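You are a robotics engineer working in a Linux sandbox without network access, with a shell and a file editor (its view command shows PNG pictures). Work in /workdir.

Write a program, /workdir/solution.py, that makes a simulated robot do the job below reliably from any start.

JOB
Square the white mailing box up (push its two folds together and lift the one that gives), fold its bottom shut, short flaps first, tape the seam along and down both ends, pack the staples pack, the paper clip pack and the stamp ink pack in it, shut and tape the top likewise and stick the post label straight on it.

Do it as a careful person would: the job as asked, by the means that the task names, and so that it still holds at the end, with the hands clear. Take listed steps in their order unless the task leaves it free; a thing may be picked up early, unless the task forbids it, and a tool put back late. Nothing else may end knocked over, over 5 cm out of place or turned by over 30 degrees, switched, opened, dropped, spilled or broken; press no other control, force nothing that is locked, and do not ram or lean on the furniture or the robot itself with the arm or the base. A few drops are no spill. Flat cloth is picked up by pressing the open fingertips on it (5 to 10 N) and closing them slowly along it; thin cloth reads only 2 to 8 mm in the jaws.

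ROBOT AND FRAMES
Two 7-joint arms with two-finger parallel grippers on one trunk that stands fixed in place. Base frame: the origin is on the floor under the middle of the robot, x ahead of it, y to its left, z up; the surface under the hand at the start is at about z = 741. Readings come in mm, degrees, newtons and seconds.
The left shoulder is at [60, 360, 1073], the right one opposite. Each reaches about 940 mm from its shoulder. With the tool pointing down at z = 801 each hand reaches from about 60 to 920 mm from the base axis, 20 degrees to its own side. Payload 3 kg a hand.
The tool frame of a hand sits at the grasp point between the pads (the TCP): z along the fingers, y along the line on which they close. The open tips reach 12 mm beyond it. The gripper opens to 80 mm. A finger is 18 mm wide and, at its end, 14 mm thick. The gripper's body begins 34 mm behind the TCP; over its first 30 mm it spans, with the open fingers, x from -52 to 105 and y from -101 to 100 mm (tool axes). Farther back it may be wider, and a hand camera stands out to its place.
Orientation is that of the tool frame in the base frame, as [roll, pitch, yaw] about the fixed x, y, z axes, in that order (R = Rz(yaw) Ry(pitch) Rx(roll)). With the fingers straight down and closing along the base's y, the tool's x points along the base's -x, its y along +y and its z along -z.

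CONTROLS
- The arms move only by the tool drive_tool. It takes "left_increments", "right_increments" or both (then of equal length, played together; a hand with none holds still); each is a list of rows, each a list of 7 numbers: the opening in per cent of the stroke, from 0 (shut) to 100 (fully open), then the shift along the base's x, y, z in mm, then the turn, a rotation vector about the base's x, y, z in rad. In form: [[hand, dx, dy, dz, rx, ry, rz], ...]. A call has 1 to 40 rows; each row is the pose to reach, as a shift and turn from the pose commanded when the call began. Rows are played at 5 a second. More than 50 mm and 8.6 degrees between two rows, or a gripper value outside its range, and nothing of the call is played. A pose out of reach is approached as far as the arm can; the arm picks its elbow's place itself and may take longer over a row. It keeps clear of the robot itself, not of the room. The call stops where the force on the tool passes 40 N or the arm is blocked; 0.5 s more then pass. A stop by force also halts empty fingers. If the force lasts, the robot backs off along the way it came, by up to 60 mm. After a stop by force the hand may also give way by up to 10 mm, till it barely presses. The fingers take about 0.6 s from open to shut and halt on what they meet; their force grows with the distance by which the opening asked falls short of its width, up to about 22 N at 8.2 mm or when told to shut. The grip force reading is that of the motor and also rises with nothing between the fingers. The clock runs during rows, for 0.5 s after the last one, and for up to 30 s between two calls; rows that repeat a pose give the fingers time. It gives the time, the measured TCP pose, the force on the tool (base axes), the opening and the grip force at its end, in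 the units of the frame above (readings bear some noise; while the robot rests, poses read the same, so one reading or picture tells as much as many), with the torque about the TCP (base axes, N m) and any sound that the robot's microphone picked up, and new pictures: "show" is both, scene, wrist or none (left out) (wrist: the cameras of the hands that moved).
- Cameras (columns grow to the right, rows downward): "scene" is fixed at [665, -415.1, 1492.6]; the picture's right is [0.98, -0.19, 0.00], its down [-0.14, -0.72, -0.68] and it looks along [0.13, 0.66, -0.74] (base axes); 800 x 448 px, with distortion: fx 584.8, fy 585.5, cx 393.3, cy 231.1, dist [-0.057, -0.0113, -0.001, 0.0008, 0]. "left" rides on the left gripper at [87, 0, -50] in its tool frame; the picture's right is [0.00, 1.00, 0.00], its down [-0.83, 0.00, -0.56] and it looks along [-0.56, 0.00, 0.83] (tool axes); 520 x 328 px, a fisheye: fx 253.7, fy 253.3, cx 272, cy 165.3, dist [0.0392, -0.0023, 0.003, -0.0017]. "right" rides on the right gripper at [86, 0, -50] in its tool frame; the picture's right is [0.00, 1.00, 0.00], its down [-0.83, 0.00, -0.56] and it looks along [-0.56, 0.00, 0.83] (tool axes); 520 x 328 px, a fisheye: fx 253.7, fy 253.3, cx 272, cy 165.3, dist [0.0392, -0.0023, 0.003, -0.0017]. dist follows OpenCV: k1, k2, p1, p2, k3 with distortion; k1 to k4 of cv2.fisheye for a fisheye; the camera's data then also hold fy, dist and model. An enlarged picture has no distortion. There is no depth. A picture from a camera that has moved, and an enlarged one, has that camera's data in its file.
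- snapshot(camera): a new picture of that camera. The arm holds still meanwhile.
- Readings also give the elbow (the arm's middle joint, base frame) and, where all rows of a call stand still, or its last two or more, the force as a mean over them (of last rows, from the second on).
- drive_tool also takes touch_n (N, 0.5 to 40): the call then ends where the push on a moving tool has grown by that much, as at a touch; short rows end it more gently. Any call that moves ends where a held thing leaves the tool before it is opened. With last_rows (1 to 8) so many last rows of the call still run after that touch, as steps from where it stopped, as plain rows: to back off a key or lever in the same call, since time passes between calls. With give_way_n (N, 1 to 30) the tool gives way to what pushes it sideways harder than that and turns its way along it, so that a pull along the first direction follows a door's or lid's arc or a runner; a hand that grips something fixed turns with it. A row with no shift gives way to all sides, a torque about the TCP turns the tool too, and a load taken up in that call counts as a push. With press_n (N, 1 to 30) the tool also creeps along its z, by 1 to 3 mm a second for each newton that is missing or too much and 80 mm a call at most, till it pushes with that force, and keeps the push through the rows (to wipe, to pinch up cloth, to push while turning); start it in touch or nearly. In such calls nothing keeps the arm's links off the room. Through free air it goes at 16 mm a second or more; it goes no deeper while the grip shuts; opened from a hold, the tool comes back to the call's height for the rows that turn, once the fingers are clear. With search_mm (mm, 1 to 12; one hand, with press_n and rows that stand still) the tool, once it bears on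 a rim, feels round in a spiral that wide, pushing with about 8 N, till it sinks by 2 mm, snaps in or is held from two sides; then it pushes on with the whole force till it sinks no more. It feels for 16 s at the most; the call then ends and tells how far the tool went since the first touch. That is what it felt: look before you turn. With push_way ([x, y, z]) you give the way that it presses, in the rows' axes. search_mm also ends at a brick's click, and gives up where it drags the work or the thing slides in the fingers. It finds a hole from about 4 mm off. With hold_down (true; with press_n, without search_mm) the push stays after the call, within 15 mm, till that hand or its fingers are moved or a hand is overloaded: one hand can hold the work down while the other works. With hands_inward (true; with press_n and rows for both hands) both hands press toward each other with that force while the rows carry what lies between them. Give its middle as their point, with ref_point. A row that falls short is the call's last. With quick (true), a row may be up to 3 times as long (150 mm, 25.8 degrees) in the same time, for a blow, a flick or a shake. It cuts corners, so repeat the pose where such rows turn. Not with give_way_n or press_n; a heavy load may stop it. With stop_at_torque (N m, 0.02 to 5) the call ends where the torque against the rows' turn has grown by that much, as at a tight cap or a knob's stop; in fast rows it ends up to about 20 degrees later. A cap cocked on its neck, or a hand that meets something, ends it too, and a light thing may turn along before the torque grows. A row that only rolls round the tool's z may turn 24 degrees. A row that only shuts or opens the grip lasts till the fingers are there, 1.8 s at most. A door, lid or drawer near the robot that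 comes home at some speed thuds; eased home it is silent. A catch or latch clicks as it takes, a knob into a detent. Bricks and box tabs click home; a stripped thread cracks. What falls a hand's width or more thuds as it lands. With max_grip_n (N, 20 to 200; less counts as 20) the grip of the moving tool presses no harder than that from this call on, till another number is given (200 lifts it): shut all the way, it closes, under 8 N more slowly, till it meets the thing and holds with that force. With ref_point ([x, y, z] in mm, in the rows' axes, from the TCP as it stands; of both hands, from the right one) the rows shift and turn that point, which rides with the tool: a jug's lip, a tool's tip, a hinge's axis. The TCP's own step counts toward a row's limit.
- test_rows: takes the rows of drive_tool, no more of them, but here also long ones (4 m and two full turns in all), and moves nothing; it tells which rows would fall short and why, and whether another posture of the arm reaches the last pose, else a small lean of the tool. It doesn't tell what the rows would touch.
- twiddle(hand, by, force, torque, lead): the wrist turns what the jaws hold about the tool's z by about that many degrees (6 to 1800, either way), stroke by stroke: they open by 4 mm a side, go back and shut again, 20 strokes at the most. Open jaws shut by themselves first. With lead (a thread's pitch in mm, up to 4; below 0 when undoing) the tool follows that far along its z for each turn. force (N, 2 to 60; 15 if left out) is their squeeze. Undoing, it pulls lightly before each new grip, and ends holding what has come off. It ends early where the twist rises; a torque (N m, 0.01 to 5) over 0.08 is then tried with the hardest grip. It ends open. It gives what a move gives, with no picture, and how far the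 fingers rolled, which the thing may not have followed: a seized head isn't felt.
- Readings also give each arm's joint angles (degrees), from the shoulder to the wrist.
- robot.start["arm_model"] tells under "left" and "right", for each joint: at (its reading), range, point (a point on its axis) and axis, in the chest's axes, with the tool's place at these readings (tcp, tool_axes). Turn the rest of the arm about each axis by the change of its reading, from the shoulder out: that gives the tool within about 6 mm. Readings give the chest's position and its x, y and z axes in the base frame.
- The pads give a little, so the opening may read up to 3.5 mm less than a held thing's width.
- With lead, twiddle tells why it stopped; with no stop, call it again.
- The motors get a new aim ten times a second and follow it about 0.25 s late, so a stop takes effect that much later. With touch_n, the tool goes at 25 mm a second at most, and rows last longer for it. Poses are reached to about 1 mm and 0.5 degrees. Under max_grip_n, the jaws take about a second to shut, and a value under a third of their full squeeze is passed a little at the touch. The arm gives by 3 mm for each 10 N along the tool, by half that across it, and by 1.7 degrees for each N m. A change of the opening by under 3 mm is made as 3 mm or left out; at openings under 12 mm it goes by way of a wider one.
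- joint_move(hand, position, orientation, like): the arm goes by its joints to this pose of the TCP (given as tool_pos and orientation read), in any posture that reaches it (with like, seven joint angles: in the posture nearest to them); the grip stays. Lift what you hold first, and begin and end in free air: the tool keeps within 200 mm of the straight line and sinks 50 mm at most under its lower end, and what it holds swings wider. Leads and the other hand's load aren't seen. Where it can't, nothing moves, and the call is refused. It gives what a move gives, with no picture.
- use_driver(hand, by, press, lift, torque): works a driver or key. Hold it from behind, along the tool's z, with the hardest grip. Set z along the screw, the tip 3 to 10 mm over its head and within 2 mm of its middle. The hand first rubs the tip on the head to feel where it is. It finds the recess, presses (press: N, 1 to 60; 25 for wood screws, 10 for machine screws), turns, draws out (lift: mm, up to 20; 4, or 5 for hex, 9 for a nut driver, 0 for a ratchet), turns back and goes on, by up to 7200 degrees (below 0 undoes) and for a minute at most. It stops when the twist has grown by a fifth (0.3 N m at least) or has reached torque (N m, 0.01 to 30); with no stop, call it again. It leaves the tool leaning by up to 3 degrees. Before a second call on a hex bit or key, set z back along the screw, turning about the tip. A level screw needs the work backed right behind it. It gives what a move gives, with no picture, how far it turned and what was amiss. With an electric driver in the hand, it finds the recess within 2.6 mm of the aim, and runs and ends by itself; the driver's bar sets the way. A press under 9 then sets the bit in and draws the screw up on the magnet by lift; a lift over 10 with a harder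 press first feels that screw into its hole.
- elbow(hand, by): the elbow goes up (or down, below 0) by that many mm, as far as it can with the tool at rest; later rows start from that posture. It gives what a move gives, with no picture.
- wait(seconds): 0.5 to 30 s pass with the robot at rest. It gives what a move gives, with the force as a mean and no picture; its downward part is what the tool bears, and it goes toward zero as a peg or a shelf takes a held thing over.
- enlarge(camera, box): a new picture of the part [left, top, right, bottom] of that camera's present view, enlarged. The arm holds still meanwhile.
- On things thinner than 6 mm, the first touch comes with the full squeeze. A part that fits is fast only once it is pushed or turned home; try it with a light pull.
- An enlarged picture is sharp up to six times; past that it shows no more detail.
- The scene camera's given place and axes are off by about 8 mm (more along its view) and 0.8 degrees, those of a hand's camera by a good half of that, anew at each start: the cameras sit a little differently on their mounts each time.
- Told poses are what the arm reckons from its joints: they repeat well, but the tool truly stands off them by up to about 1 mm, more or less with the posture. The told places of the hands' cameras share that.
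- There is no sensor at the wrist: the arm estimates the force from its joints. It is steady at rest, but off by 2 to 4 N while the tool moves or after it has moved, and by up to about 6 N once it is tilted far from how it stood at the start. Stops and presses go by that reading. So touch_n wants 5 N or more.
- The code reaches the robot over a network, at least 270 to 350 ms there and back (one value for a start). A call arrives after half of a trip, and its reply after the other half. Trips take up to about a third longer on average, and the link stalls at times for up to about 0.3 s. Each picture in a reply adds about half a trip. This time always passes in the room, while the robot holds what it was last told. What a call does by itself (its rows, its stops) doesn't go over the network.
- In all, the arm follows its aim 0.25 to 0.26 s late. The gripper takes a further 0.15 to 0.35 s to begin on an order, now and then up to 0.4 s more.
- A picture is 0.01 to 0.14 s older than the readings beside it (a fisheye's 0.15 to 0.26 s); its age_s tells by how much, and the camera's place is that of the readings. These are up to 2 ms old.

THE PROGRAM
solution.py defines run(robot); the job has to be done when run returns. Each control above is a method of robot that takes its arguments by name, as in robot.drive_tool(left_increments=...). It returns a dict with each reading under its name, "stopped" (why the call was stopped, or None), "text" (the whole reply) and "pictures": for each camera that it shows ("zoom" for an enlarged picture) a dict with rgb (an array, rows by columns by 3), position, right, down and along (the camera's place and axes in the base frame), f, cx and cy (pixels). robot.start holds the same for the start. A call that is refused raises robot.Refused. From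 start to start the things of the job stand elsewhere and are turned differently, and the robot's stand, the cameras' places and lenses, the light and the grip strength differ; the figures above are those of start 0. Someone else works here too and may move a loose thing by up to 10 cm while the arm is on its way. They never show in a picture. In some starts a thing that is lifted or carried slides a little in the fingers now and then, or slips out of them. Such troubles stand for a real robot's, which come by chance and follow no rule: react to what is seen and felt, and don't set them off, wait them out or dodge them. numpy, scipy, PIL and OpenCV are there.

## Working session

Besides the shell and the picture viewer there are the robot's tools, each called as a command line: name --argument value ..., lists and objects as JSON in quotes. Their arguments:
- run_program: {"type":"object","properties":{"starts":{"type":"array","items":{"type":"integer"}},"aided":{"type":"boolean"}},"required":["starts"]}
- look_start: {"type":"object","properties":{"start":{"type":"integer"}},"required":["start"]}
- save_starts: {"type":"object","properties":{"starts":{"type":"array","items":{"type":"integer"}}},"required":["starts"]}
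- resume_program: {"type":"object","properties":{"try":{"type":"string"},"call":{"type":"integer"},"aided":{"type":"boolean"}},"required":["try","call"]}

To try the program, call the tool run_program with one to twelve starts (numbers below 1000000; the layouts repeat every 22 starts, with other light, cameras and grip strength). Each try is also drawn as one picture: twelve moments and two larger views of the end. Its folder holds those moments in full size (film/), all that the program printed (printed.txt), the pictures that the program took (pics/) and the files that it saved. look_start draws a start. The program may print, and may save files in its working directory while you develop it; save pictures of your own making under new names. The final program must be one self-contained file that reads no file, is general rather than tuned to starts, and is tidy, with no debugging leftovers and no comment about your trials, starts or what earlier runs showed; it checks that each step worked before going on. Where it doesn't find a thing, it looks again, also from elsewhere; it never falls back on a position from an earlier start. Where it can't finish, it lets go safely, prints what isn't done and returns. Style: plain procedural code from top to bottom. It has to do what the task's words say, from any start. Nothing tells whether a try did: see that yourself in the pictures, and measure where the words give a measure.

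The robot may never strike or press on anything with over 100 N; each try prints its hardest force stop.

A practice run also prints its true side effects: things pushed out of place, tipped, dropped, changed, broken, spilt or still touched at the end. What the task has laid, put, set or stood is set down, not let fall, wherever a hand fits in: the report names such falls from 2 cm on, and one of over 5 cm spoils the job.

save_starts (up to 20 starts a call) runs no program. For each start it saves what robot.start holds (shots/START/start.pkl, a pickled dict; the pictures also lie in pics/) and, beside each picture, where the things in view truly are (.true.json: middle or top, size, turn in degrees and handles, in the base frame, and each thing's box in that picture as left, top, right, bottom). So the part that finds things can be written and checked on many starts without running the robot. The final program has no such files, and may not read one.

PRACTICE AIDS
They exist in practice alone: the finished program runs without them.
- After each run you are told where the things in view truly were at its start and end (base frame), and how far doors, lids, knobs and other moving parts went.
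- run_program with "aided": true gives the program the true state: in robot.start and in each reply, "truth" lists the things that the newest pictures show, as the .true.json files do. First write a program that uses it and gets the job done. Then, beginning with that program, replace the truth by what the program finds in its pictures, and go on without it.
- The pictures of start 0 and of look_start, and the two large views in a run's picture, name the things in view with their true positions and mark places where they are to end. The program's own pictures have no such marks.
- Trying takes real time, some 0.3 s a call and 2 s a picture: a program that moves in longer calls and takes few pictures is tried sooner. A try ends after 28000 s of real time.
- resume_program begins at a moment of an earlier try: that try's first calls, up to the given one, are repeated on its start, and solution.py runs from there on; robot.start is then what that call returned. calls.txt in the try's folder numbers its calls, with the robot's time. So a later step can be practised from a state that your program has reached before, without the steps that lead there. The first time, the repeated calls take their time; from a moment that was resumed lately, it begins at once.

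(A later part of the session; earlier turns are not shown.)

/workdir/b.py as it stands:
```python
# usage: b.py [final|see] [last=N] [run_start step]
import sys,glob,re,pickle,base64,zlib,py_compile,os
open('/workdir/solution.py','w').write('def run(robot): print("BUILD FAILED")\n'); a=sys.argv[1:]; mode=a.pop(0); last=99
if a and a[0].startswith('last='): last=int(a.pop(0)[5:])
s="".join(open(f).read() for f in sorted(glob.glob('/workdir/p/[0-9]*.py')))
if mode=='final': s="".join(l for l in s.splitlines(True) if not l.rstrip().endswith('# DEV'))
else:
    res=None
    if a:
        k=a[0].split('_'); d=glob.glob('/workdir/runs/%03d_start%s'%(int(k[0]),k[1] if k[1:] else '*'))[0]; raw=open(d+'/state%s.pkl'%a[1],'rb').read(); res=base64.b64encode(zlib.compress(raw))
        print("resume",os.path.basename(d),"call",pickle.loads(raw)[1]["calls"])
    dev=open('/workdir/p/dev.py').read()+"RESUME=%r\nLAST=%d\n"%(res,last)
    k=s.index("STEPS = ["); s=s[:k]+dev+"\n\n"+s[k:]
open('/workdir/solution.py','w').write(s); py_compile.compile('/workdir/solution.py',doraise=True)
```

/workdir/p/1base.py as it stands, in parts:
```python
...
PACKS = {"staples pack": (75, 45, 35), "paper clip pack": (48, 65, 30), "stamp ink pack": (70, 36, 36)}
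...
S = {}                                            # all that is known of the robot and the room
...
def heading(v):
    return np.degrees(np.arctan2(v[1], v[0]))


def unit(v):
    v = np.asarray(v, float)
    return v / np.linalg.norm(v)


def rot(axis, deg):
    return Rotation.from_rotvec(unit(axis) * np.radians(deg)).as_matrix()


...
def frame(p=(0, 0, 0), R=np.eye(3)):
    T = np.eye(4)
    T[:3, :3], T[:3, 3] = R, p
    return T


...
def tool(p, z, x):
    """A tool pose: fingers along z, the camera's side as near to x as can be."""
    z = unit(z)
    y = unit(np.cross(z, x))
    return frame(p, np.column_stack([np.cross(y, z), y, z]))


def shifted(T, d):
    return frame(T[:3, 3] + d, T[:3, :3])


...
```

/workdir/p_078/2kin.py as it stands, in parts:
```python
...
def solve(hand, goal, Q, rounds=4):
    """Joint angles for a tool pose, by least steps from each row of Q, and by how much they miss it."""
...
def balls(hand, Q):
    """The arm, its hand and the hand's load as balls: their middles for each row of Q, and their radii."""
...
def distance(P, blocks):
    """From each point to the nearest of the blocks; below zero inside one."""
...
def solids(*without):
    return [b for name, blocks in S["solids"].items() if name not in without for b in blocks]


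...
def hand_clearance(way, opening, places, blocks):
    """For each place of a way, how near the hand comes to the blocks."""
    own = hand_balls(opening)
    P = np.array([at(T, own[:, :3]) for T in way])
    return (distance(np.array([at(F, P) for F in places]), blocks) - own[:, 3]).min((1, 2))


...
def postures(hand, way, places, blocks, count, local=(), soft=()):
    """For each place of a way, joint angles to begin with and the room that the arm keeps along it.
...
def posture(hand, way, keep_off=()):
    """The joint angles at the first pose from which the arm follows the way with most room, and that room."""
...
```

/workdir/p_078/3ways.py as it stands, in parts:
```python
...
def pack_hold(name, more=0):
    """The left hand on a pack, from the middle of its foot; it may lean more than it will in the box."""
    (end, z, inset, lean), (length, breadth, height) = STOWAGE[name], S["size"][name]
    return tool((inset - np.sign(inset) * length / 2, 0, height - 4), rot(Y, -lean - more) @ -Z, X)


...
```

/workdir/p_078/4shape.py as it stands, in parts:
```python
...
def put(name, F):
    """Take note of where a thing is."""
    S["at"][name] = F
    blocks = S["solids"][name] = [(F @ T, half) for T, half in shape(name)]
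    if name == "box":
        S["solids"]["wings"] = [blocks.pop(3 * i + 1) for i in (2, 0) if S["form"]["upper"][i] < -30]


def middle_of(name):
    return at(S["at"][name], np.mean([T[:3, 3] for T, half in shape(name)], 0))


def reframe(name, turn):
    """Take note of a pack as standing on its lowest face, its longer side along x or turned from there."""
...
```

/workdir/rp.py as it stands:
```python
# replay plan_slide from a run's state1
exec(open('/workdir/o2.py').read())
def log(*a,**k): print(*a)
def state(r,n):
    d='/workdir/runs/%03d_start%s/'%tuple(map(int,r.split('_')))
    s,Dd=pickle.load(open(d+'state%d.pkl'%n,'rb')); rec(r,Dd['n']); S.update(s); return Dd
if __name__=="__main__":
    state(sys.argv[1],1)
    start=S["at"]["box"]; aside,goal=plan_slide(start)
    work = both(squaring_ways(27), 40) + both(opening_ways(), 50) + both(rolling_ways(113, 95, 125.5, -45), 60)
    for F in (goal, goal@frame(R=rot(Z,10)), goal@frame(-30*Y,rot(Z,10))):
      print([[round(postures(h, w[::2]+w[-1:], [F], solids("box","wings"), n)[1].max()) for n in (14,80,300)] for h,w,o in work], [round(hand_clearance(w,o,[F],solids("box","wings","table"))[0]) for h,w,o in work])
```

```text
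truly, at the start (base frame, mm): staples pack middle [827.0, 183.0, 774.0], turned -97.0 degrees; white mailing box inside top [679.0, -99.0, 827.0], turned -118.0 degrees; paper clip pack middle [915.0, 166.0, 772.0], turned -107.0 degrees; stamp ink pack middle [852.0, 81.0, 775.0], turned -13.0 degrees; post label middle [763.0, -500.0, 824.0], turned -121.0 degrees; red tape gun middle [570.0, -497.0, 778.0], turned -92.0 degrees; white mailing box back wall middle [649.0, -253.0, 760.0], turned to 178.0 degrees (shut 90.0, open 0.0); white mailing box back bottom flap middle [570.0, -211.0, 760.0], turned to 0.0 degrees (shut 90.0, open 0.0); white mailing box back top flap middle [727.0, -294.0, 760.0], turned to 0.0 degrees (shut 90.0, open 0.0); white mailing box left bottom flap middle [660.0, -50.0, 757.0], turned to 0.0 degrees (shut 90.0, open 0.0); label feeder middle [791.0, -517.0, 786.0], turned -121.0 degrees; white mailing box front bottom flap middle [640.0, -79.0, 751.0], turned to 0.0 degrees (shut 90.0, open 0.0); white mailing box left wall middle [735.0, -89.0, 757.0], turned to 2.0 degrees (shut 90.0, open 0.0); order board middle [863.0, 135.0, 753.0], turned -101.0 degrees; white mailing box front top flap middle [797.0, -162.0, 751.0], turned to 0.0 degrees (shut 90.0, open 0.0)
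truly, at the end (base frame, mm): white mailing box middle [660.0, -172.0, 801.0], turned 173.0 degrees; post label middle [670.0, -52.0, 854.0], turned -97.0 degrees; red tape gun middle [569.0, -498.0, 778.0], turned -92.0 degrees; white mailing box back top flap middle [667.0, -56.0, 852.0], turned to 90.4 degrees (shut 90.0, open 0.0); white mailing box back wall middle [672.0, -18.0, 801.0], turned to 92.5 degrees (shut 90.0, open 0.0); white mailing box front top flap middle [665.0, -134.0, 852.0], turned to 90.3 degrees (shut 90.0, open 0.0); white mailing box right top flap middle [593.0, -85.0, 845.0], turned to 93.9 degrees (shut 90.0, open 0.0); white mailing box right wall middle [555.0, -82.0, 801.0], turned to 87.5 degrees (shut 90.0, open 0.0)
truly, parts that move: white mailing box back wall turns from 90 (shut) to 0 (open) degrees: 178 at the start, 45 to 178 on the way, 92.5 at the end; white mailing box back bottom flap turns from 90 (shut) to 0 (open) degrees: 0 at the start, 0 to 90.4 on the way, 90 at the end; white mailing box back top flap turns from 90 (shut) to 0 (open) degrees: 0 at the start, -105.5 to 90.4 on the way, 90.4 at the end; white mailing box left bottom flap turns from 90 (shut) to 0 (open) degrees: 0 at the start, 0 to 151.6 on the way, 89.7 at the end; white mailing box front bottom flap turns from 90 (shut) to 0 (open) degrees: 0 at the start, 0 to 90.4 on the way, 90 at the end; white mailing box left wall turns from 90 (shut) to 0 (open) degrees: 2 at the start, 2 to 135 on the way, 87.5 at the end; white mailing box front top flap turns from 90 (shut) to 0 (open) degrees: 0 at the start, -121.3 to 90.4 on the way, 90.3 at the end; white mailing box left top flap turns from 90 (shut) to 0 (open) degrees: 0 at the start, 0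 to 149.7 on the way, 90.7 at the end

start 107: the program ran to its end; ended at 1962 s after 1000 calls; force stops 0; side effects: none; picture: runs/078_start107/film.png
truly, at the start (base frame, mm): white mailing box middle [717.0, -62.0, 742.0], turned -83.0 degrees; staples pack middle [779.0, 219.0, 766.0], turned -90.0 degrees; white mailing box inside top [672.0, -67.0, 819.0], turned -83.0 degrees; paper clip pack middle [869.0, 212.0, 763.0], turned -100.0 degrees; stamp ink pack middle [817.0, 121.0, 766.0], turned -6.0 degrees; post label middle [795.0, -413.0, 815.0], turned -121.0 degrees; white mailing box back bottom flap middle [647.0, -222.0, 751.0], turned to 0.0 degrees (shut 90.0, open 0.0); white mailing box right bottom flap middle [656.0, -256.0, 745.0], turned to -0.0 degrees (shut 90.0, open 0.0); white mailing box back wall middle [736.0, -211.0, 751.0], turned to 178.0 degrees (shut 90.0, open 0.0); white mailing box right wall middle [740.0, -246.0, 745.0], turned to 2.0 degrees (shut 90.0, open 0.0); white mailing box back top flap middle [824.0, -199.0, 751.0], turned to 0.0 degrees (shut 90.0, open 0.0); white mailing box right top flap middle [824.0, -235.0, 745.0], turned to -0.0 degrees (shut 90.0, open 0.0); white mailing box front bottom flap middle [629.0, -73.0, 742.0], turned to 0.0 degrees (shut 90.0, open 0.0); label feeder middle [823.0, -430.0, 778.0], turned -121.0 degrees; white mailing box left bottom flap middle [628.0, -38.0, 749.0], turned to 0.0 degrees (shut 90.0, open 0.0); order board middle [821.0, 175.0, 744.0], turned -94.0 degrees
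truly, at the end (base frame, mm): white mailing box middle [660.0, 18.0, 793.0], turned -14.0 degrees; post label middle [653.0, -13.0, 845.0], turned -104.0 degrees; red tape gun middle [604.0, -486.0, 769.0], turned -97.0 degrees; white mailing box back top flap middle [635.0, -95.0, 843.0], turned to 90.4 degrees (shut 90.0, open 0.0); white mailing box left top flap middle [572.0, -38.0, 838.0], turned to 92.6 degrees (shut 90.0, open 0.0); white mailing box back wall middle [626.0, -132.0, 793.0], turned to 91.2 degrees (shut 90.0, open 0.0); white mailing box front top flap middle [651.0, -19.0, 843.0], turned to 90.4 degrees (shut 90.0, open 0.0); white mailing box left wall middle [535.0, -30.0, 793.0], turned to 88.8 degrees (shut 90.0, open 0.0)
truly, parts that move: white mailing box back bottom flap turns from 90 (shut) to 0 (open) degrees: 0 at the start, 0 to 90.5 on the way, 90 at the end; white mailing box right bottom flap turns from 90 (shut) to 0 (open) degrees: -0 at the start, -0.2 to 153.8 on the way, 89.9 at the end; white mailing box back wall turns from 90 (shut) to 0 (open) degrees: 178 at the start, 45 to 178 on the way, 91.2 at the end; white mailing box right wall turns from 90 (shut) to 0 (open) degrees: 2 at the start, 2 to 135 on the way, 88.8 at the end; white mailing box back top flap turns from 90 (shut) to 0 (open) degrees: 0 at the start, -107 to 90.5 on the way, 90.4 at the end; white mailing box right top flap turns from 90 (shut) to 0 (open) degrees: -0 at the start, -0.2 to 150.8 on the way, 91.5 at the end; white mailing box front bottom flap turns from 90 (shut) to 0 (open) degrees: 0 at the start, -0.2 to 90.4 on the way, 90 at the end; white mailing box left bottom flap turns from 90 (shut) to 0 (open) degrees: 0 at the start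, 0 to 151.1 on the way, 89.7 at the end
Could not turn it back for taping: a hand fell short of its way.
Could not turn it back for taping: a hand fell short of its way.
Could not turn it back for taping: a hand fell short of its way.

start 108: the program ran to its end; ended at 1524 s after 705 calls; force stops 0; side effects: none; picture: runs/078_start108/film.png
truly, at the start (base frame, mm): staples pack middle [799.0, 211.0, 771.0], turned -95.0 degrees; white mailing box inside top [671.0, -47.0, 824.0], turned -95.0 degrees; paper clip pack middle [887.0, 197.0, 769.0], turned -105.0 degrees; stamp ink pack middle [828.0, 110.0, 772.0], turned -11.0 degrees; post label middle [767.0, -404.0, 821.0], turned -71.0 degrees; white mailing box back bottom flap middle [613.0, -192.0, 757.0], turned to 0.0 degrees (shut 90.0, open 0.0); white mailing box right bottom flap middle [613.0, -227.0, 750.0], turned to -0.0 degrees (shut 90.0, open 0.0); white mailing box right wall middle [698.0, -235.0, 750.0], turned to 2.0 degrees (shut 90.0, open 0.0); white mailing box back wall middle [701.0, -200.0, 757.0], turned to 178.0 degrees (shut 90.0, open 0.0); red tape gun middle [620.0, -454.0, 775.0], turned -95.0 degrees; white mailing box front bottom flap middle [627.0, -43.0, 748.0], turned to 0.0 degrees (shut 90.0, open 0.0); white mailing box left bottom flap middle [634.0, -8.0, 754.0], turned to 0.0 degrees (shut 90.0, open 0.0); white mailing box right top flap middle [782.0, -243.0, 750.0], turned to -0.0 degrees (shut 90.0, open 0.0); white mailing box back top flap middle [790.0, -208.0, 757.0], turned to 0.0 degrees (shut 90.0, open 0.0); label feeder middle [798.0, -394.0, 783.0], turned -71.0 degrees; white mailing box left wall middle [718.0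, -16.0, 754.0], turned to 2.0 degrees (shut 90.0, open 0.0)
truly, at the end (base frame, mm): white mailing box middle [641.0, -137.0, 798.0], turned 166.0 degrees; post label middle [666.0, -20.0, 851.0], turned -104.0 degrees; red tape gun middle [620.0, -451.0, 775.0], turned -95.0 degrees; white mailing box right top flap middle [586.0, -42.0, 842.0], turned to 94.1 degrees (shut 90.0, open 0.0); white mailing box front top flap middle [650.0, -100.0, 849.0], turned to 90.3 degrees (shut 90.0, open 0.0); white mailing box back top flap middle [663.0, -24.0, 849.0], turned to 90.4 degrees (shut 90.0, open 0.0); white mailing box back wall middle [673.0, 13.0, 798.0], turned to 92.5 degrees (shut 90.0, open 0.0); white mailing box right wall middle [548.0, -34.0, 798.0], turned to 87.5 degrees (shut 90.0, open 0.0)
truly, parts that move: white mailing box back bottom flap turns from 90 (shut) to 0 (open) degrees: 0 at the start, 0 to 90.4 on the way, 90 at the end; white mailing box right bottom flap turns from 90 (shut) to 0 (open) degrees: -0 at the start, -0.1 to 154.7 on the way, 90.7 at the end; white mailing box right wall turns from 90 (shut) to 0 (open) degrees: 2 at the start, 2 to 135 on the way, 87.5 at the end; white mailing box back wall turns from 90 (shut) to 0 (open) degrees: 178 at the start, 45 to 178 on the way, 92.5 at the end; white mailing box front bottom flap turns from 90 (shut) to 0 (open) degrees: 0 at the start, 0 to 90.4 on the way, 90 at the end; white mailing box left bottom flap turns from 90 (shut) to 0 (open) degrees: 0 at the start, 0 to 152.2 on the way, 89.7 at the end; white mailing box right top flap turns from 90 (shut) to 0 (open) degrees: -0 at the start, -0 to 155.2 on the way, 94.1 at the end; white mailing box back top flap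 turns from 90 (shut) to 0 (open) degrees: 0 at the start, -105.9 to 90.4 on the way, 90.4 at the end
Could not press the label down: the label's print is not seen on the box.

start 109: the program ran to its end; ended at 1436 s after 687 calls; force stops 0; side effects: none; picture: runs/078_start109/film.png
truly, at the start (base frame, mm): white mailing box middle [702.0, -38.0, 734.0], turned -76.0 degrees; staples pack middle [785.0, 278.0, 757.0], turned -81.0 degrees; white mailing box inside top [659.0, -49.0, 810.0], turned -76.0 degrees; paper clip pack middle [875.0, 287.0, 754.0], turned -91.0 degrees; stamp ink pack middle [839.0, 188.0, 757.0], turned 3.0 degrees; post label middle [832.0, -365.0, 806.0], turned -70.0 degrees; white mailing box back bottom flap middle [651.0, -204.0, 742.0], turned to 0.2 degrees (shut 90.0, open 0.0); red tape gun middle [681.0, -433.0, 760.0], turned -87.0 degrees; white mailing box back wall middle [738.0, -183.0, 742.0], turned to 178.0 degrees (shut 90.0, open 0.0); white mailing box front bottom flap middle [616.0, -59.0, 734.0], turned to 0.0 degrees (shut 90.0, open 0.0); order board middle [834.0, 243.0, 735.0], turned -85.0 degrees; white mailing box left bottom flap middle [612.0, -24.0, 740.0], turned to 0.0 degrees (shut 90.0, open 0.0); white mailing box left wall middle [694.0, -4.0, 740.0], turned to 2.0 degrees (shut 90.0, open 0.0); label feeder middle [863.0, -354.0, 769.0], turned -70.0 degrees; white mailing box back top flap middle [824.0, -162.0, 742.0], turned to 0.0 degrees (shut 90.0, open 0.0); white mailing box left top flap middle [777.0, 16.0, 740.0], turned to 0.0 degrees (shut 90.0, open 0.0)
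truly, at the end (base frame, mm): white mailing box middle [680.0, 45.0, 784.0], turned -11.0 degrees; post label middle [675.0, 11.0, 836.0], turned -102.0 degrees; red tape gun middle [681.0, -430.0, 760.0], turned -88.0 degrees; white mailing box left top flap middle [595.0, -15.0, 829.0], turned to 92.9 degrees (shut 90.0, open 0.0); white mailing box back top flap middle [662.0, -69.0, 834.0], turned to 90.4 degrees (shut 90.0, open 0.0); white mailing box back wall middle [654.0, -107.0, 784.0], turned to 92.0 degrees (shut 90.0, open 0.0); white mailing box front top flap middle [672.0, 7.0, 834.0], turned to 90.4 degrees (shut 90.0, open 0.0); white mailing box left wall middle [557.0, -9.0, 784.0], turned to 88.0 degrees (shut 90.0, open 0.0)
truly, parts that move: white mailing box back bottom flap turns from 90 (shut) to 0 (open) degrees: 0.2 at the start, 0.2 to 90.5 on the way, 90 at the end; white mailing box back wall turns from 90 (shut) to 0 (open) degrees: 178 at the start, 45 to 178 on the way, 92 at the end; white mailing box front bottom flap turns from 90 (shut) to 0 (open) degrees: 0 at the start, 0 to 90.4 on the way, 90.1 at the end; white mailing box left bottom flap turns from 90 (shut) to 0 (open) degrees: 0 at the start, 0 to 152.3 on the way, 89.9 at the end; white mailing box left wall turns from 90 (shut) to 0 (open) degrees: 2 at the start, 2 to 135 on the way, 88 at the end; white mailing box back top flap turns from 90 (shut) to 0 (open) degrees: 0 at the start, -107.1 to 90.5 on the way, 90.4 at the end; white mailing box left top flap turns from 90 (shut) to 0 (open) degrees: 0 at the start, 0 to 153.3 on the way, 92.9 at the end; white mailing box front top flap turns from 90 (shut) to 0 (open) degrees: 0 at the start, -106 to 90.4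 on the way, 90.4 at the end

start 110: the program ran to its end; ended at 1435 s after 686 calls; force stops 0; side effects: none; picture: runs/078_start110/film.png
truly, at the start (base frame, mm): staples pack middle [644.0, 546.0, 774.0], turned -72.0 degrees; white mailing box inside top [668.0, 244.0, 827.0], turned -83.0 degrees; paper clip pack middle [731.0, 568.0, 772.0], turned -82.0 degrees; stamp ink pack middle [711.0, 465.0, 775.0], turned 12.0 degrees; post label middle [859.0, -61.0, 824.0], turned -76.0 degrees; white mailing box left bottom flap middle [624.0, 274.0, 757.0], turned to 0.0 degrees (shut 90.0, open 0.0); white mailing box front bottom flap middle [624.0, 238.0, 751.0], turned to 0.0 degrees (shut 90.0, open 0.0); white mailing box back bottom flap middle [642.0, 90.0, 760.0], turned to 0.0 degrees (shut 90.0, open 0.0); white mailing box right bottom flap middle [650.0, 55.0, 753.0], turned to -0.0 degrees (shut 90.0, open 0.0); white mailing box left wall middle [708.0, 284.0, 757.0], turned to 2.0 degrees (shut 90.0, open 0.0); order board middle [698.0, 518.0, 753.0], turned -76.0 degrees; white mailing box back wall middle [730.0, 100.0, 760.0], turned to 178.0 degrees (shut 90.0, open 0.0); white mailing box right wall middle [734.0, 65.0, 753.0], turned to 2.0 degrees (shut 90.0, open 0.0)
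truly, at the end (base frame, mm): white mailing box middle [625.0, 41.0, 801.0], turned -178.0 degrees; post label middle [618.0, 158.0, 854.0], turned -89.0 degrees; red tape gun middle [757.0, -193.0, 778.0], turned -78.0 degrees; white mailing box front top flap middle [624.0, 79.0, 852.0], turned to 90.3 degrees (shut 90.0, open 0.0); white mailing box right top flap middle [546.0, 117.0, 846.0], turned to 92.5 degrees (shut 90.0, open 0.0); white mailing box back top flap middle [615.0, 156.0, 852.0], turned to 90.4 degrees (shut 90.0, open 0.0); white mailing box back wall middle [614.0, 194.0, 801.0], turned to 92.5 degrees (shut 90.0, open 0.0); white mailing box right wall middle [508.0, 114.0, 801.0], turned to 87.5 degrees (shut 90.0, open 0.0); order board middle [698.0, 518.0, 753.0], turned -76.0 degrees
truly, parts that move: white mailing box left bottom flap turns from 90 (shut) to 0 (open) degrees: 0 at the start, 0 to 153.8 on the way, 90.1 at the end; white mailing box front bottom flap turns from 90 (shut) to 0 (open) degrees: 0 at the start, 0 to 90.4 on the way, 90 at the end; white mailing box back bottom flap turns from 90 (shut) to 0 (open) degrees: 0 at the start, -0.2 to 90.4 on the way, 90 at the end; white mailing box right bottom flap turns from 90 (shut) to 0 (open) degrees: -0 at the start, -0.1 to 152.3 on the way, 89.7 at the end; white mailing box left wall turns from 90 (shut) to 0 (open) degrees: 2 at the start, 2 to 135 on the way, 87.5 at the end; white mailing box back wall turns from 90 (shut) to 0 (open) degrees: 178 at the start, 45 to 178 on the way, 92.5 at the end; white mailing box right wall turns from 90 (shut) to 0 (open) degrees: 2 at the start, 2 to 135 on the way, 87.5 at the end; white mailing box back top flap turns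 from 90 (shut) to 0 (open) degrees: 0 at the start, -107.9 to 90.4 on the way, 90.4 at the end

start 111: the program ran to its end; ended at 1503 s after 718 calls; force stops 0; side effects: none; picture: runs/078_start111/film.png
truly, at the start (base frame, mm): white mailing box middle [711.0, -156.0, 739.0], turned -77.0 degrees; staples pack middle [808.0, 140.0, 762.0], turned -96.0 degrees; white mailing box inside top [667.0, -166.0, 815.0], turned -77.0 degrees; paper clip pack middle [896.0, 124.0, 760.0], turned -106.0 degrees; stamp ink pack middle [835.0, 38.0, 763.0], turned -12.0 degrees; post label middle [700.0, -484.0, 812.0], turned -121.0 degrees; white mailing box back bottom flap middle [659.0, -322.0, 748.0], turned to 0.0 degrees (shut 90.0, open 0.0); red tape gun middle [507.0, -531.0, 766.0], turned -101.0 degrees; white mailing box right bottom flap middle [671.0, -355.0, 741.0], turned to -0.0 degrees (shut 90.0, open 0.0); white mailing box front bottom flap middle [624.0, -176.0, 739.0], turned to 0.0 degrees (shut 90.0, open 0.0); white mailing box left bottom flap middle [620.0, -141.0, 745.0], turned to 0.0 degrees (shut 90.0, open 0.0); white mailing box back wall middle [745.0, -302.0, 748.0], turned to 178.0 degrees (shut 90.0, open 0.0); label feeder middle [728.0, -500.0, 774.0], turned -121.0 degrees; white mailing box left wall middle [703.0, -122.0, 745.0], turned to 2.0 degrees (shut 90.0, open 0.0)
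truly, at the end (base frame, mm): white mailing box middle [629.0, -72.0, 789.0], turned -12.0 degrees; post label middle [624.0, -105.0, 843.0], turned -102.0 degrees; red tape gun middle [509.0, -530.0, 766.0], turned -101.0 degrees; white mailing box front top flap middle [621.0, -109.0, 840.0], turned to 90.4 degrees (shut 90.0, open 0.0); white mailing box back top flap middle [609.0, -186.0, 840.0], turned to 90.3 degrees (shut 90.0, open 0.0); white mailing box back wall middle [601.0, -223.0, 789.0], turned to 91.9 degrees (shut 90.0, open 0.0); white mailing box left top flap middle [543.0, -131.0, 834.0], turned to 93.3 degrees (shut 90.0, open 0.0); white mailing box left wall middle [506.0, -124.0, 789.0], turned to 88.1 degrees (shut 90.0, open 0.0)
truly, parts that move: white mailing box back bottom flap turns from 90 (shut) to 0 (open) degrees: 0 at the start, 0 to 90.5 on the way, 90 at the end; white mailing box right bottom flap turns from 90 (shut) to 0 (open) degrees: -0 at the start, -0.2 to 153.7 on the way, 90.3 at the end; white mailing box front bottom flap turns from 90 (shut) to 0 (open) degrees: 0 at the start, 0 to 90.4 on the way, 90.1 at the end; white mailing box left bottom flap turns from 90 (shut) to 0 (open) degrees: 0 at the start, 0 to 153.5 on the way, 90.1 at the end; white mailing box back wall turns from 90 (shut) to 0 (open) degrees: 178 at the start, 45 to 178 on the way, 91.9 at the end; white mailing box left wall turns from 90 (shut) to 0 (open) degrees: 2 at the start, 2 to 135 on the way, 88.1 at the end; white mailing box back top flap turns from 90 (shut) to 0 (open) degrees: 0 at the start, -108.5 to 90.5 on the way, 90.3 at the end; white mailing box front top flap turns from 90 (shut) to 0 (open) degrees: 0 at the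 start, -105.8 to 90.5 on the way, 90.4 at the end
```

```bash
cd /workdir
ls runs/078_start101/ runs/078_start101/film; ls runs/078_start101/pics | grep png | tail -45 | tr '\n' ' '; cat runs/078_start101/pics/$(ls runs/078_start101/pics | grep json | tail -1) | head -c 700; sed -n 45,90p runs/078_start101/calls.txt | awk '{printf "%s:%s ",$1,substr($4,1,2)}'; cat tile.py
```

```text
runs/078_start101/:
calls.txt
film
film.png
pics
printed.txt
solution.py

runs/078_start101/film:
00_0s.png
01_14s.png
02_35s.png
03_60s.png
04_80s.png
05_106s.png
06_130s.png
07_163s.png
08_189s.png
09_223s.png
10_274s.png
11_300s.png
000_left.png 000_right.png 000_scene.png 001_left.png 002_right.png 003_scene.png 009_right.png 013_right.png 017_right.png 026_left.png 030_left.png 033_left.png 037_left.png 040_right.png 041_scene.png 057_left.png 058_right.png 069_left.png 070_right.png 071_scene.png 086_left.png 087_right.png 095_left.png 096_right.png 097_scene.png 111_left.png 112_right.png 120_left.png 121_right.png 122_scene.png 133_left.png 134_right.png 142_left.png 143_right.png 144_scene.png 157_left.png 158_right.png 166_left.png 167_right.png 168_scene.png 179_left.png 180_right.png 188_left.png 189_right.png 190_scene.png {"position": [510.9, 93.1, 1744.9], "right": [-0.6637, -0.748, 0.0], "down": [-0.6977, 0.619, -0.3607], "along": [0.2698, -0.2394, -0.9327], "f": 580.2, "cx": 393.3, "cy": 231.1, "fy": 580.8, "dist": [-0.057, -0.0113, -0.001, 0.0008, 0], "model": "radial", "age_s": 0.082}45:dr 46:sn 47:sn 48:dr 49:jo 50:jo 51:dr 52:dr 53:jo 54:dr 55:sn 56:sn 57:sn 58:dr 59:dr 60:dr 61:dr 62:dr 63:dr 64:jo 65:dr 66:dr 67:jo 68:dr 69:sn 70:sn 71:dr 72:jo 73:dr 74:dr 75:jo 76:dr 77:sn 78:sn 79:sn 80:dr 81:dr 82:dr 83:dr 84:dr 85:dr 86:jo 87:dr 88:dr 89:jo 90:dr import sys,glob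,cv2,numpy as np,os
# usage: tile.py [-r run[_start]] [-c cols] [-w width] patterns...
a=sys.argv[1:]; run=sorted(glob.glob('/workdir/runs/*'),key=lambda p:int(os.path.basename(p).split('_')[0]))[-1]; cols=2; W=800; out='a'
while a and a[0] in('-r','-c','-w','-o'):
    if a[0]=='-r': k=a[1].split('_'); run=glob.glob('/workdir/runs/%03d_start%s'%(int(k[0]),k[1] if k[1:] else '*'))[0]
    if a[0]=='-c': cols=int(a[1])
    if a[0]=='-w': W=int(a[1])
    if a[0]=='-o': out=a[1]
    a=a[2:]
fs=[]
for p in a or ['*']:
    if p=='film': fs+=sorted(glob.glob(run+'/film/*.png'))
    elif p.startswith('/'): fs+=sorted(glob.glob(run+p))
    elif ':' in p:
        lo,hi=p.split(':'); fs+=[f for f in sorted(glob.glob(run+'/pics/*.png'),key=lambda f:int(os.path.basename(f).split('_')[0]))][int(lo) if lo else None:int(hi) if hi else None]
    else: fs+=[f for f in sorted(glob.glob(run+'/pics/*'+p+'*.png')) if '/000_' not in f]
m0=cv2.imread(fs[0]); H=int(W*m0.shape[0]/m0.shape[1]); ims=[]
for f in fs:
    m=cv2.imread(f); J=f[:-4]+".json"; m=m[::-1,::-1] if os.path.exists(J) and __import__("json").load(open(J))["down"][2]>0.3 else m; s=min(W/m.shape[1],H/m.shape[0]); m=cv2.resize(m,None,fx=s,fy=s,interpolation=cv2.INTER_AREA if s<1 else cv2.INTER_CUBIC)
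    c=np.zeros((H,W,3),np.uint8); c[:m.shape[0],:m.shape[1]]=m[:H,:W]; c=(255*(c/255.)**0.8).astype(np.uint8); cv2.putText(c,os.path.basename(f)[:-4],(4,16),0,0.5,(0,255,255),1); ims.append(c)
while len(ims)%cols: ims.append(ims[0]*0)
cv2.imwrite('/workdir/v/%s.png'%out,np.vstack([np.hstack(ims[i:i+cols]) for i in range(0,len(ims),cols)])); print(run,len(fs))
```

View /workdir/runs/078_start101/film.png

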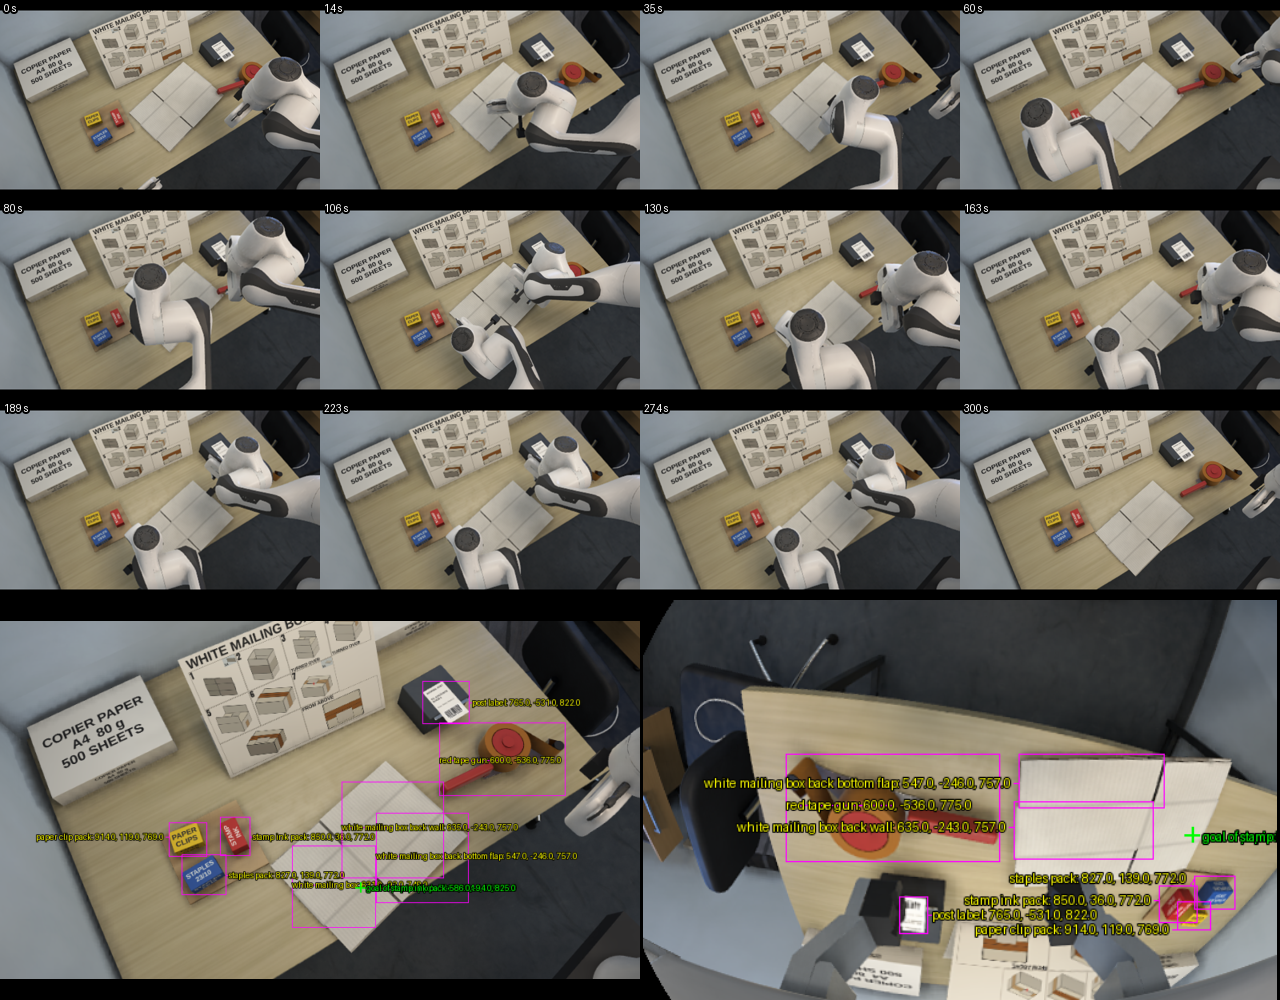

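```bash
cd /workdir && tail -32 runs/078_start105/calls.txt | awk '{printf "%s:%s ",$1,substr($4,1,2)}'; echo; grep "place\|hold \|travel left" runs/075_start61/log.txt | sed -n '/-4[0-9].0 room/,$p' | head -22 | cut -c1-170; python3 - <<'E'
from rp import *
state('75_61',14); name="stamp ink pack"
print(S["at"]["box"][:3,3],heading(S["at"]["box"][:3,0]),S["at"][name][:3,3],S["chest"])
dz=734.3-S["at"]["table"][2,3]; print(dz)
for k,F in list(S["at"].items()):
    if k in S["solids"]: put(k,shifted(F,dz*Z))
put("box",frame((651,-65,734.3),rot(Z,47)))
for turn in (0,90,180,270):
    out=[]
    for more in (0, 5, 10, 15, 20, -8, -15):
        reframe(name, turn)
        F, size, hold = S["at"][name], S["size"][name], pack_hold(name, more)
        if size[0] <= PACKS[name][0] and size[1] < 68:
            way = [hold @ frame(-70 * Z), hold]
            q,r=posture("left", [F @ T for T in way]); q2=solve("left",F@hold,q,6)[0]; P,rr=balls("left",q2)
            W=S["solids"].pop("wings"); q3,r3=posture("left", [F @ T for T in way]); S["solids"]["wings"]=W; P3,_=balls("left",solve("left",F@hold,q3,6)[0])
            out.append((more,round(r),round((distance(P[0],W)-rr).min()),'|',round(r3),round((distance(P3[0],W)-rr).min())))
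    print(turn,out)
E
```

```text
442:dr 443:sn 444:sn 445:sn 446:dr 447:dr 448:dr 449:dr 450:dr 451:sn 452:jo 453:dr 454:jo 455:dr 456:sn 457:sn 458:dr 459:dr 460:sn 461:sn 462:dr 463:dr 464:sn 465:sn 466:dr 467:dr 468:sn 469:sn 470:jo 471:dr 472:jo 473:dr 
[ 632.8 -119.8  744.2] 62.56938937528576 [846.2 101.  752.2] [-0.1, 0.0, 1073.1]
-9.900000000000091
0 [(0, -7, 25, '|', -7, 25), (5, -4, 6, '|', -4, 6), (10, 2, -7, '|', 2, -7), (15, 3, -8, '|', 8, -10), (20, 6, 5, '|', 15, 0), (-8, -6, 55, '|', -6, 55), (-15, -28, 56, '|', -28, 56)]
90 []
180 [(0, -269, 7, '|', -269, 7), (5, -289, 35, '|', -289, 35), (10, -165, 32, '|', -165, 32), (15, -177, 39, '|', -177, 39), (20, -211, 19, '|', -211, 19), (-8, -65, 40, '|', -65, 40), (-15, -35, 49, '|', -35, 49)]
270 []
```

```bash
cd /workdir && ls runs/078_start107/pics | grep png | grep scene | tr '\n' ' '; ls runs/078_start107/film; ls -d runs/07[345]_start{19,41,63}* 2>/dev/null
```

```text
000_scene.png 003_scene.png 040_scene.png 070_scene.png 1012_scene.png 1032_scene.png 103_scene.png 132_scene.png 170_scene.png 198_scene.png 218_scene.png 244_scene.png 288_scene.png 300_scene.png 379_scene.png 414_scene.png 443_scene.png 474_scene.png 497_scene.png 530_scene.png 556_scene.png 581_scene.png 601_scene.png 622_scene.png 640_scene.png 665_scene.png 692_scene.png 709_scene.png 734_scene.png 761_scene.png 778_scene.png 803_scene.png 830_scene.png 859_scene.png 901_scene.png 910_scene.png 997_scene.png 00_0s.png
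01_75s.png
02_196s.png
03_358s.png
04_654s.png
05_810s.png
06_1066s.png
07_1305s.png
08_1463s.png
09_1654s.png
10_1854s.png
11_1962s.png
runs/074_start41
```

```bash
cd /workdir && python3 - <<'E'
from rp import *
state('75_61',14); name="stamp ink pack"
dz=734.3-S["at"]["table"][2,3]
for k,F in list(S["at"].items()):
    if k in S["solids"]: put(k,shifted(F,dz*Z))
put("box",frame((651,-65,734.3),rot(Z,47)))
hand="left"; point=middle_of(name); azimuth=heading(point-360*Y); far=300; slope=56
sight, poses = unit((-.56, 0, .83)), []
for roll, less in product((0, -35, 35, -70, 70), (0, 6, 12)):
    R = rot(Z, azimuth) @ rot(Y, slope - less - 56) @ tool(0 * Z, -Z, -X)[:3, :3] @ rot(sight, roll)
    poses.append(frame(point - R @ (far * sight + (87, 0, -50)), R))
room = postures(hand, [np.eye(4)], poses, solids(), 16)[1].max(1)
print(room.round(), (hand_clearance([np.eye(4)], 80, poses, solids()) / 3).round(), [round(posture(hand,[T])[1]) for T in poses])
E
ls runs/078_start105/pics | grep png | tr '\n' ' ' | sed 's/.png//g' | cut -c1-330;  python3 tile.py -r 78_105 -c 3 -w 420 /pics/02[5-9]_left.png /pics/03[0-9]_left.png /pics/03[0-9]_right.png /pics/04[01]_scene.png
```

```text
[45. 56. 61. 50. 57. 62. 52. 63. 59. 43. 45. 45. 55. 50. 49.] [23. 19. 15. 36. 32. 28. 13.  8.  3. 12. 11. 10.  5.  2.  5.] [39, 37, 36, 34, 33, 39, 47, 45, 43, 34, 36, 36, 40, 38, 37]
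000_left 000_right 000_scene 001_left 002_right 003_scene 009_right 013_right 017_right 026_left 030_left 033_left 037_left 040_right 041_scene 057_left 058_right 070_left 071_right 072_scene 087_left 088_right 096_left 097_right 098_scene 114_left 115_right 124_left 125_right 126_scene 142_left 143_right 155_left 156_right 157_
/workdir/runs/078_start105 5
```

View /workdir/v/a.png

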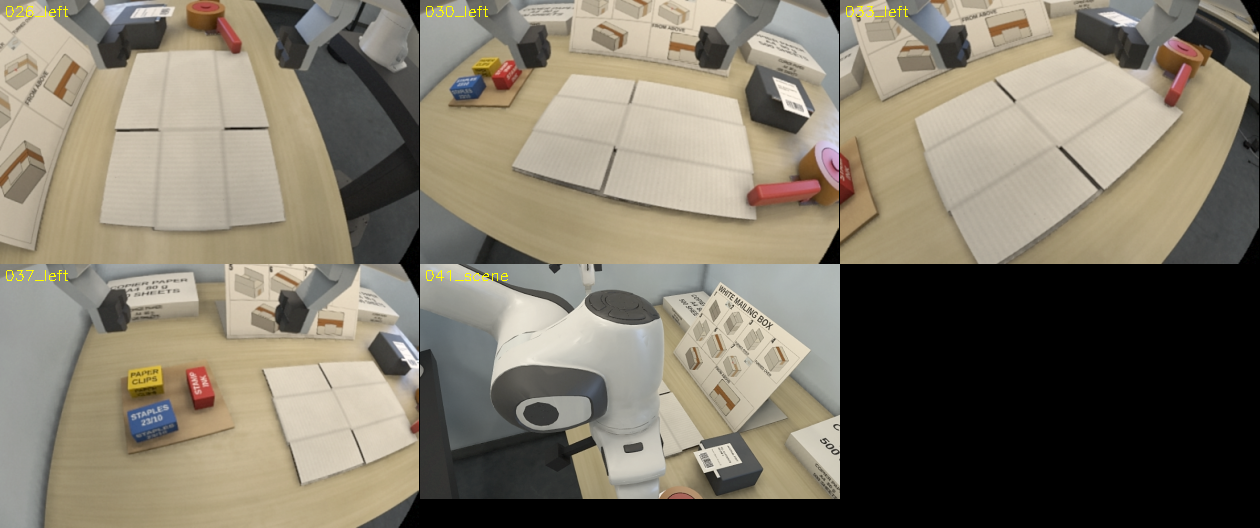

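```bash
cd /workdir && python3 b.py see last=2; tail -50 runs/078_start105/calls.txt | head -20 | awk '{printf "%s:%s(%s) ",$1,substr($4,1,2),$2}'; ls runs/078_start105/pics | grep png | tail -22 | tr '\n' ' '
```

```text
424:dr(881.2) 425:jo(883.5) 426:jo(886.5) 427:jo(889.5) 428:jo(890.9) 429:dr(892.0) 430:sn(892.3) 431:jo(896.4) 432:jo(899.2) 433:dr(900.3) 434:sn(900.6) 435:dr(903.0) 436:dr(904.5) 437:sn(904.9) 438:dr(907.1) 439:jo(909.8) 440:jo(912.0) 441:jo(914.1) 442:dr(915.2) 443:sn(915.5) 444_left.png 450_left.png 454_left.png 461_left.png 462_scene.png 463_left.png 469_left.png 476_left.png 480_left.png 483_left.png 490_left.png 491_scene.png 492_left.png 498_left.png 503_left.png 504_right.png 507_left.png 508_right.png 511_left.png 512_right.png 515_left.png 516_right.png 
```

run_program --starts '[101,105]' --aided true

```text
start 101: the program ran to its end; ended at 184 s after 93 calls; force stops 0; side effects: none; picture: runs/079_start101/film.png
truly, at the start (base frame, mm): white mailing box middle [724.0, -136.0, 749.0], turned -86.0 degrees; staples pack middle [827.0, 139.0, 772.0], turned -98.0 degrees; white mailing box inside top [679.0, -139.0, 825.0], turned -86.0 degrees; paper clip pack middle [915.0, 119.0, 769.0], turned -108.0 degrees; stamp ink pack middle [850.0, 36.0, 772.0], turned -14.0 degrees; post label middle [765.0, -531.0, 822.0], turned -98.0 degrees; white mailing box back bottom flap middle [646.0, -291.0, 757.0], turned to 0.2 degrees (shut 90.0, open 0.0); white mailing box front bottom flap middle [635.0, -142.0, 749.0], turned to 0.0 degrees (shut 90.0, open 0.0); white mailing box left bottom flap middle [636.0, -107.0, 755.0], turned to 0.0 degrees (shut 90.0, open 0.0); white mailing box back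 wall middle [734.0, -285.0, 757.0], turned to 178.0 degrees (shut 90.0, open 0.0); red tape gun middle [604.0, -532.0, 775.0], turned -111.0 degrees; white mailing box left wall middle [721.0, -101.0, 755.0], turned to 2.0 degrees (shut 90.0, open 0.0); white mailing box back top flap middle [823.0, -279.0, 757.0], turned to 0.0 degrees (shut 90.0, open 0.0); white mailing box front top flap middle [812.0, -129.0, 749.0], turned to 0.0 degrees (shut 90.0, open 0.0); white mailing box left top flap middle [806.0, -95.0, 755.0], turned to 0.0 degrees (shut 90.0, open 0.0); label feeder middle [797.0, -535.0, 784.0], turned -98.0 degrees
truly, at the end (base frame, mm): staples pack middle [827.0, 139.0, 772.0], turned -99.0 degrees; white mailing box inside top [587.0, -93.0, 825.0], turned -88.0 degrees; paper clip pack middle [914.0, 119.0, 769.0], turned -109.0 degrees; stamp ink pack middle [849.0, 37.0, 772.0], turned -15.0 degrees; post label middle [765.0, -531.0, 822.0], turned -98.0 degrees; white mailing box back bottom flap middle [547.0, -231.0, 813.0], turned to 0.5 degrees (shut 90.0, open 0.0); white mailing box back wall middle [636.0, -229.0, 813.0], turned to 156.0 degrees (shut 90.0, open 0.0); white mailing box left wall middle [630.0, -49.0, 782.0], turned to 24.0 degrees (shut 90.0, open 0.0); white mailing box right bottom flap middle [553.0, -274.0, 779.0], turned to -0.1 degrees (shut 90.0, open 0.0); white mailing box left bottom flap middle [545.0, -52.0, 782.0], turned to 0.3 degrees (shut 90.0, open 0.0); white mailing box left top flap middle [715.0, -47.0, 782.0], turned to 0.0 degrees (shut 90.0, open 0.0); white mailing box back top flap middle [725.0, -226.0, 813.0], turned to 0.0 degrees (shut 90.0, open 0.0); white mailing box front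 bottom flap middle [543.0, -95.0, 748.0], turned to 0.0 degrees (shut 90.0, open 0.0); white mailing box right top flap middle [722.0, -268.0, 779.0], turned to -0.0 degrees (shut 90.0, open 0.0); white mailing box front top flap middle [720.0, -89.0, 748.0], turned to 0.1 degrees (shut 90.0, open 0.0); red tape gun middle [602.0, -531.0, 775.0], turned -110.0 degrees
truly, parts that move: white mailing box back bottom flap turns from 90 (shut) to 0 (open) degrees: 0.2 at the start, 0.2 to 0.5 on the way, 0.5 at the end; white mailing box front bottom flap turns from 90 (shut) to 0 (open) degrees: 0 at the start, 0 to 0 on the way, 0 at the end; white mailing box left bottom flap turns from 90 (shut) to 0 (open) degrees: 0 at the start, 0 to 0.4 on the way, 0.3 at the end; white mailing box back wall turns from 90 (shut) to 0 (open) degrees: 178 at the start, 106.1 to 178 on the way, 156 at the end; white mailing box left wall turns from 90 (shut) to 0 (open) degrees: 2 at the start, 2 to 73.9 on the way, 24 at the end; white mailing box back top flap turns from 90 (shut) to 0 (open) degrees: 0 at the start, 0 to 0 on the way, 0 at the end; white mailing box front top flap turns from 90 (shut) to 0 (open) degrees: 0 at the start, 0 to 0.1 on the way, 0.1 at the end; white mailing box left top flap turns from 90 (shut) to 0 (open) degrees: 0 at the start, 0 to 0 on the way, 0 at the end
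end: step 2 calls 93 clock 183 real 166

start 105: the program ran to its end; ended at 189 s after 93 calls; force stops 0; side effects: none; picture: runs/079_start105/film.png
truly, at the start (base frame, mm): white mailing box middle [729.0, -132.0, 736.0], turned -100.0 degrees; staples pack middle [804.0, 198.0, 759.0], turned -87.0 degrees; white mailing box inside top [685.0, -125.0, 812.0], turned -100.0 degrees; paper clip pack middle [894.0, 196.0, 756.0], turned -97.0 degrees; stamp ink pack middle [848.0, 102.0, 759.0], turned -3.0 degrees; post label middle [760.0, -489.0, 808.0], turned -105.0 degrees; white mailing box back bottom flap middle [615.0, -264.0, 744.0], turned to 0.1 degrees (shut 90.0, open 0.0); white mailing box right bottom flap middle [613.0, -299.0, 737.0], turned to -0.0 degrees (shut 90.0, open 0.0); order board middle [849.0, 157.0, 737.0], turned -91.0 degrees; white mailing box front bottom flap middle [642.0, -116.0, 736.0], turned to 0.0 degrees (shut 90.0, open 0.0); white mailing box left bottom flap middle [652.0, -82.0, 742.0], turned to 0.0 degrees (shut 90.0, open 0.0); white mailing box back wall middle [702.0, -280.0, 744.0], turned to 178.0 degrees (shut 90.0, open 0.0); white mailing box right wall middle [696.0, -314.0, 737.0], turned to 2.0 degrees (shut 90.0, open 0.0); white mailing box left wall middle [735.0, -98.0, 742.0], turned to 2.0 degrees (shut 90.0, open 0.0); red tape gun middle [607.0, -505.0, 762.0], turned -89.0 degrees; white mailing box back top flap middle [790.0, -296.0, 744.0], turned to 0.0 degrees (shut 90.0, open 0.0)
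truly, at the end (base frame, mm): staples pack middle [804.0, 198.0, 759.0], turned -87.0 degrees; white mailing box inside top [617.0, -69.0, 812.0], turned -86.0 degrees; paper clip pack middle [894.0, 196.0, 756.0], turned -97.0 degrees; stamp ink pack middle [848.0, 102.0, 759.0], turned -3.0 degrees; post label middle [760.0, -489.0, 808.0], turned -105.0 degrees; white mailing box back bottom flap middle [584.0, -210.0, 799.0], turned to 0.5 degrees (shut 90.0, open 0.0); white mailing box back wall middle [673.0, -203.0, 799.0], turned to 156.4 degrees (shut 90.0, open 0.0); white mailing box right bottom flap middle [591.0, -251.0, 765.0], turned to -0.1 degrees (shut 90.0, open 0.0); white mailing box left wall middle [659.0, -24.0, 769.0], turned to 23.6 degrees (shut 90.0, open 0.0); white mailing box left bottom flap middle [574.0, -30.0, 769.0], turned to 0.4 degrees (shut 90.0, open 0.0); white mailing box right wall middle [676.0, -245.0, 765.0], turned to 23.6 degrees (shut 90.0, open 0.0); white mailing box left top flap middle [743.0, -17.0, 769.0], turned to 0.0 degrees (shut 90.0, open 0.0); white mailing box back top flap middle [761.0, -196.0, 799.0], turned to 0.0 degrees (shut 90.0, open 0.0); white mailing box front bottom flap middle [573.0, -73.0, 735.0], turned to 0.0 degrees (shut 90.0, open 0.0); white mailing box right top flap middle [761.0, -238.0, 765.0], turned to -0.0 degrees (shut 90.0, open 0.0); white mailing box front top flap middle [751.0, -59.0, 735.0], turned to 0.0 degrees (shut 90.0, open 0.0)
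truly, parts that move: white mailing box back bottom flap turns from 90 (shut) to 0 (open) degrees: 0.1 at the start, 0.1 to 0.5 on the way, 0.5 at the end; white mailing box right bottom flap turns from 90 (shut) to 0 (open) degrees: -0 at the start, -0.1 to -0 on the way, -0.1 at the end; white mailing box front bottom flap turns from 90 (shut) to 0 (open) degrees: 0 at the start, 0 to 0 on the way, 0 at the end; white mailing box left bottom flap turns from 90 (shut) to 0 (open) degrees: 0 at the start, 0 to 0.4 on the way, 0.4 at the end; white mailing box back wall turns from 90 (shut) to 0 (open) degrees: 178 at the start, 106.3 to 178 on the way, 156.4 at the end; white mailing box right wall turns from 90 (shut) to 0 (open) degrees: 2 at the start, 2 to 73.7 on the way, 23.6 at the end; white mailing box left wall turns from 90 (shut) to 0 (open) degrees: 2 at the start, 2 to 73.7 on the way, 23.6 at the end; white mailing box back top flap turns from 90 (shut) to 0 (open) degrees: 0 at the start, 0 to 0 on the way, 0 at the end
end: step 2 calls 93 clock 188 real 168
```

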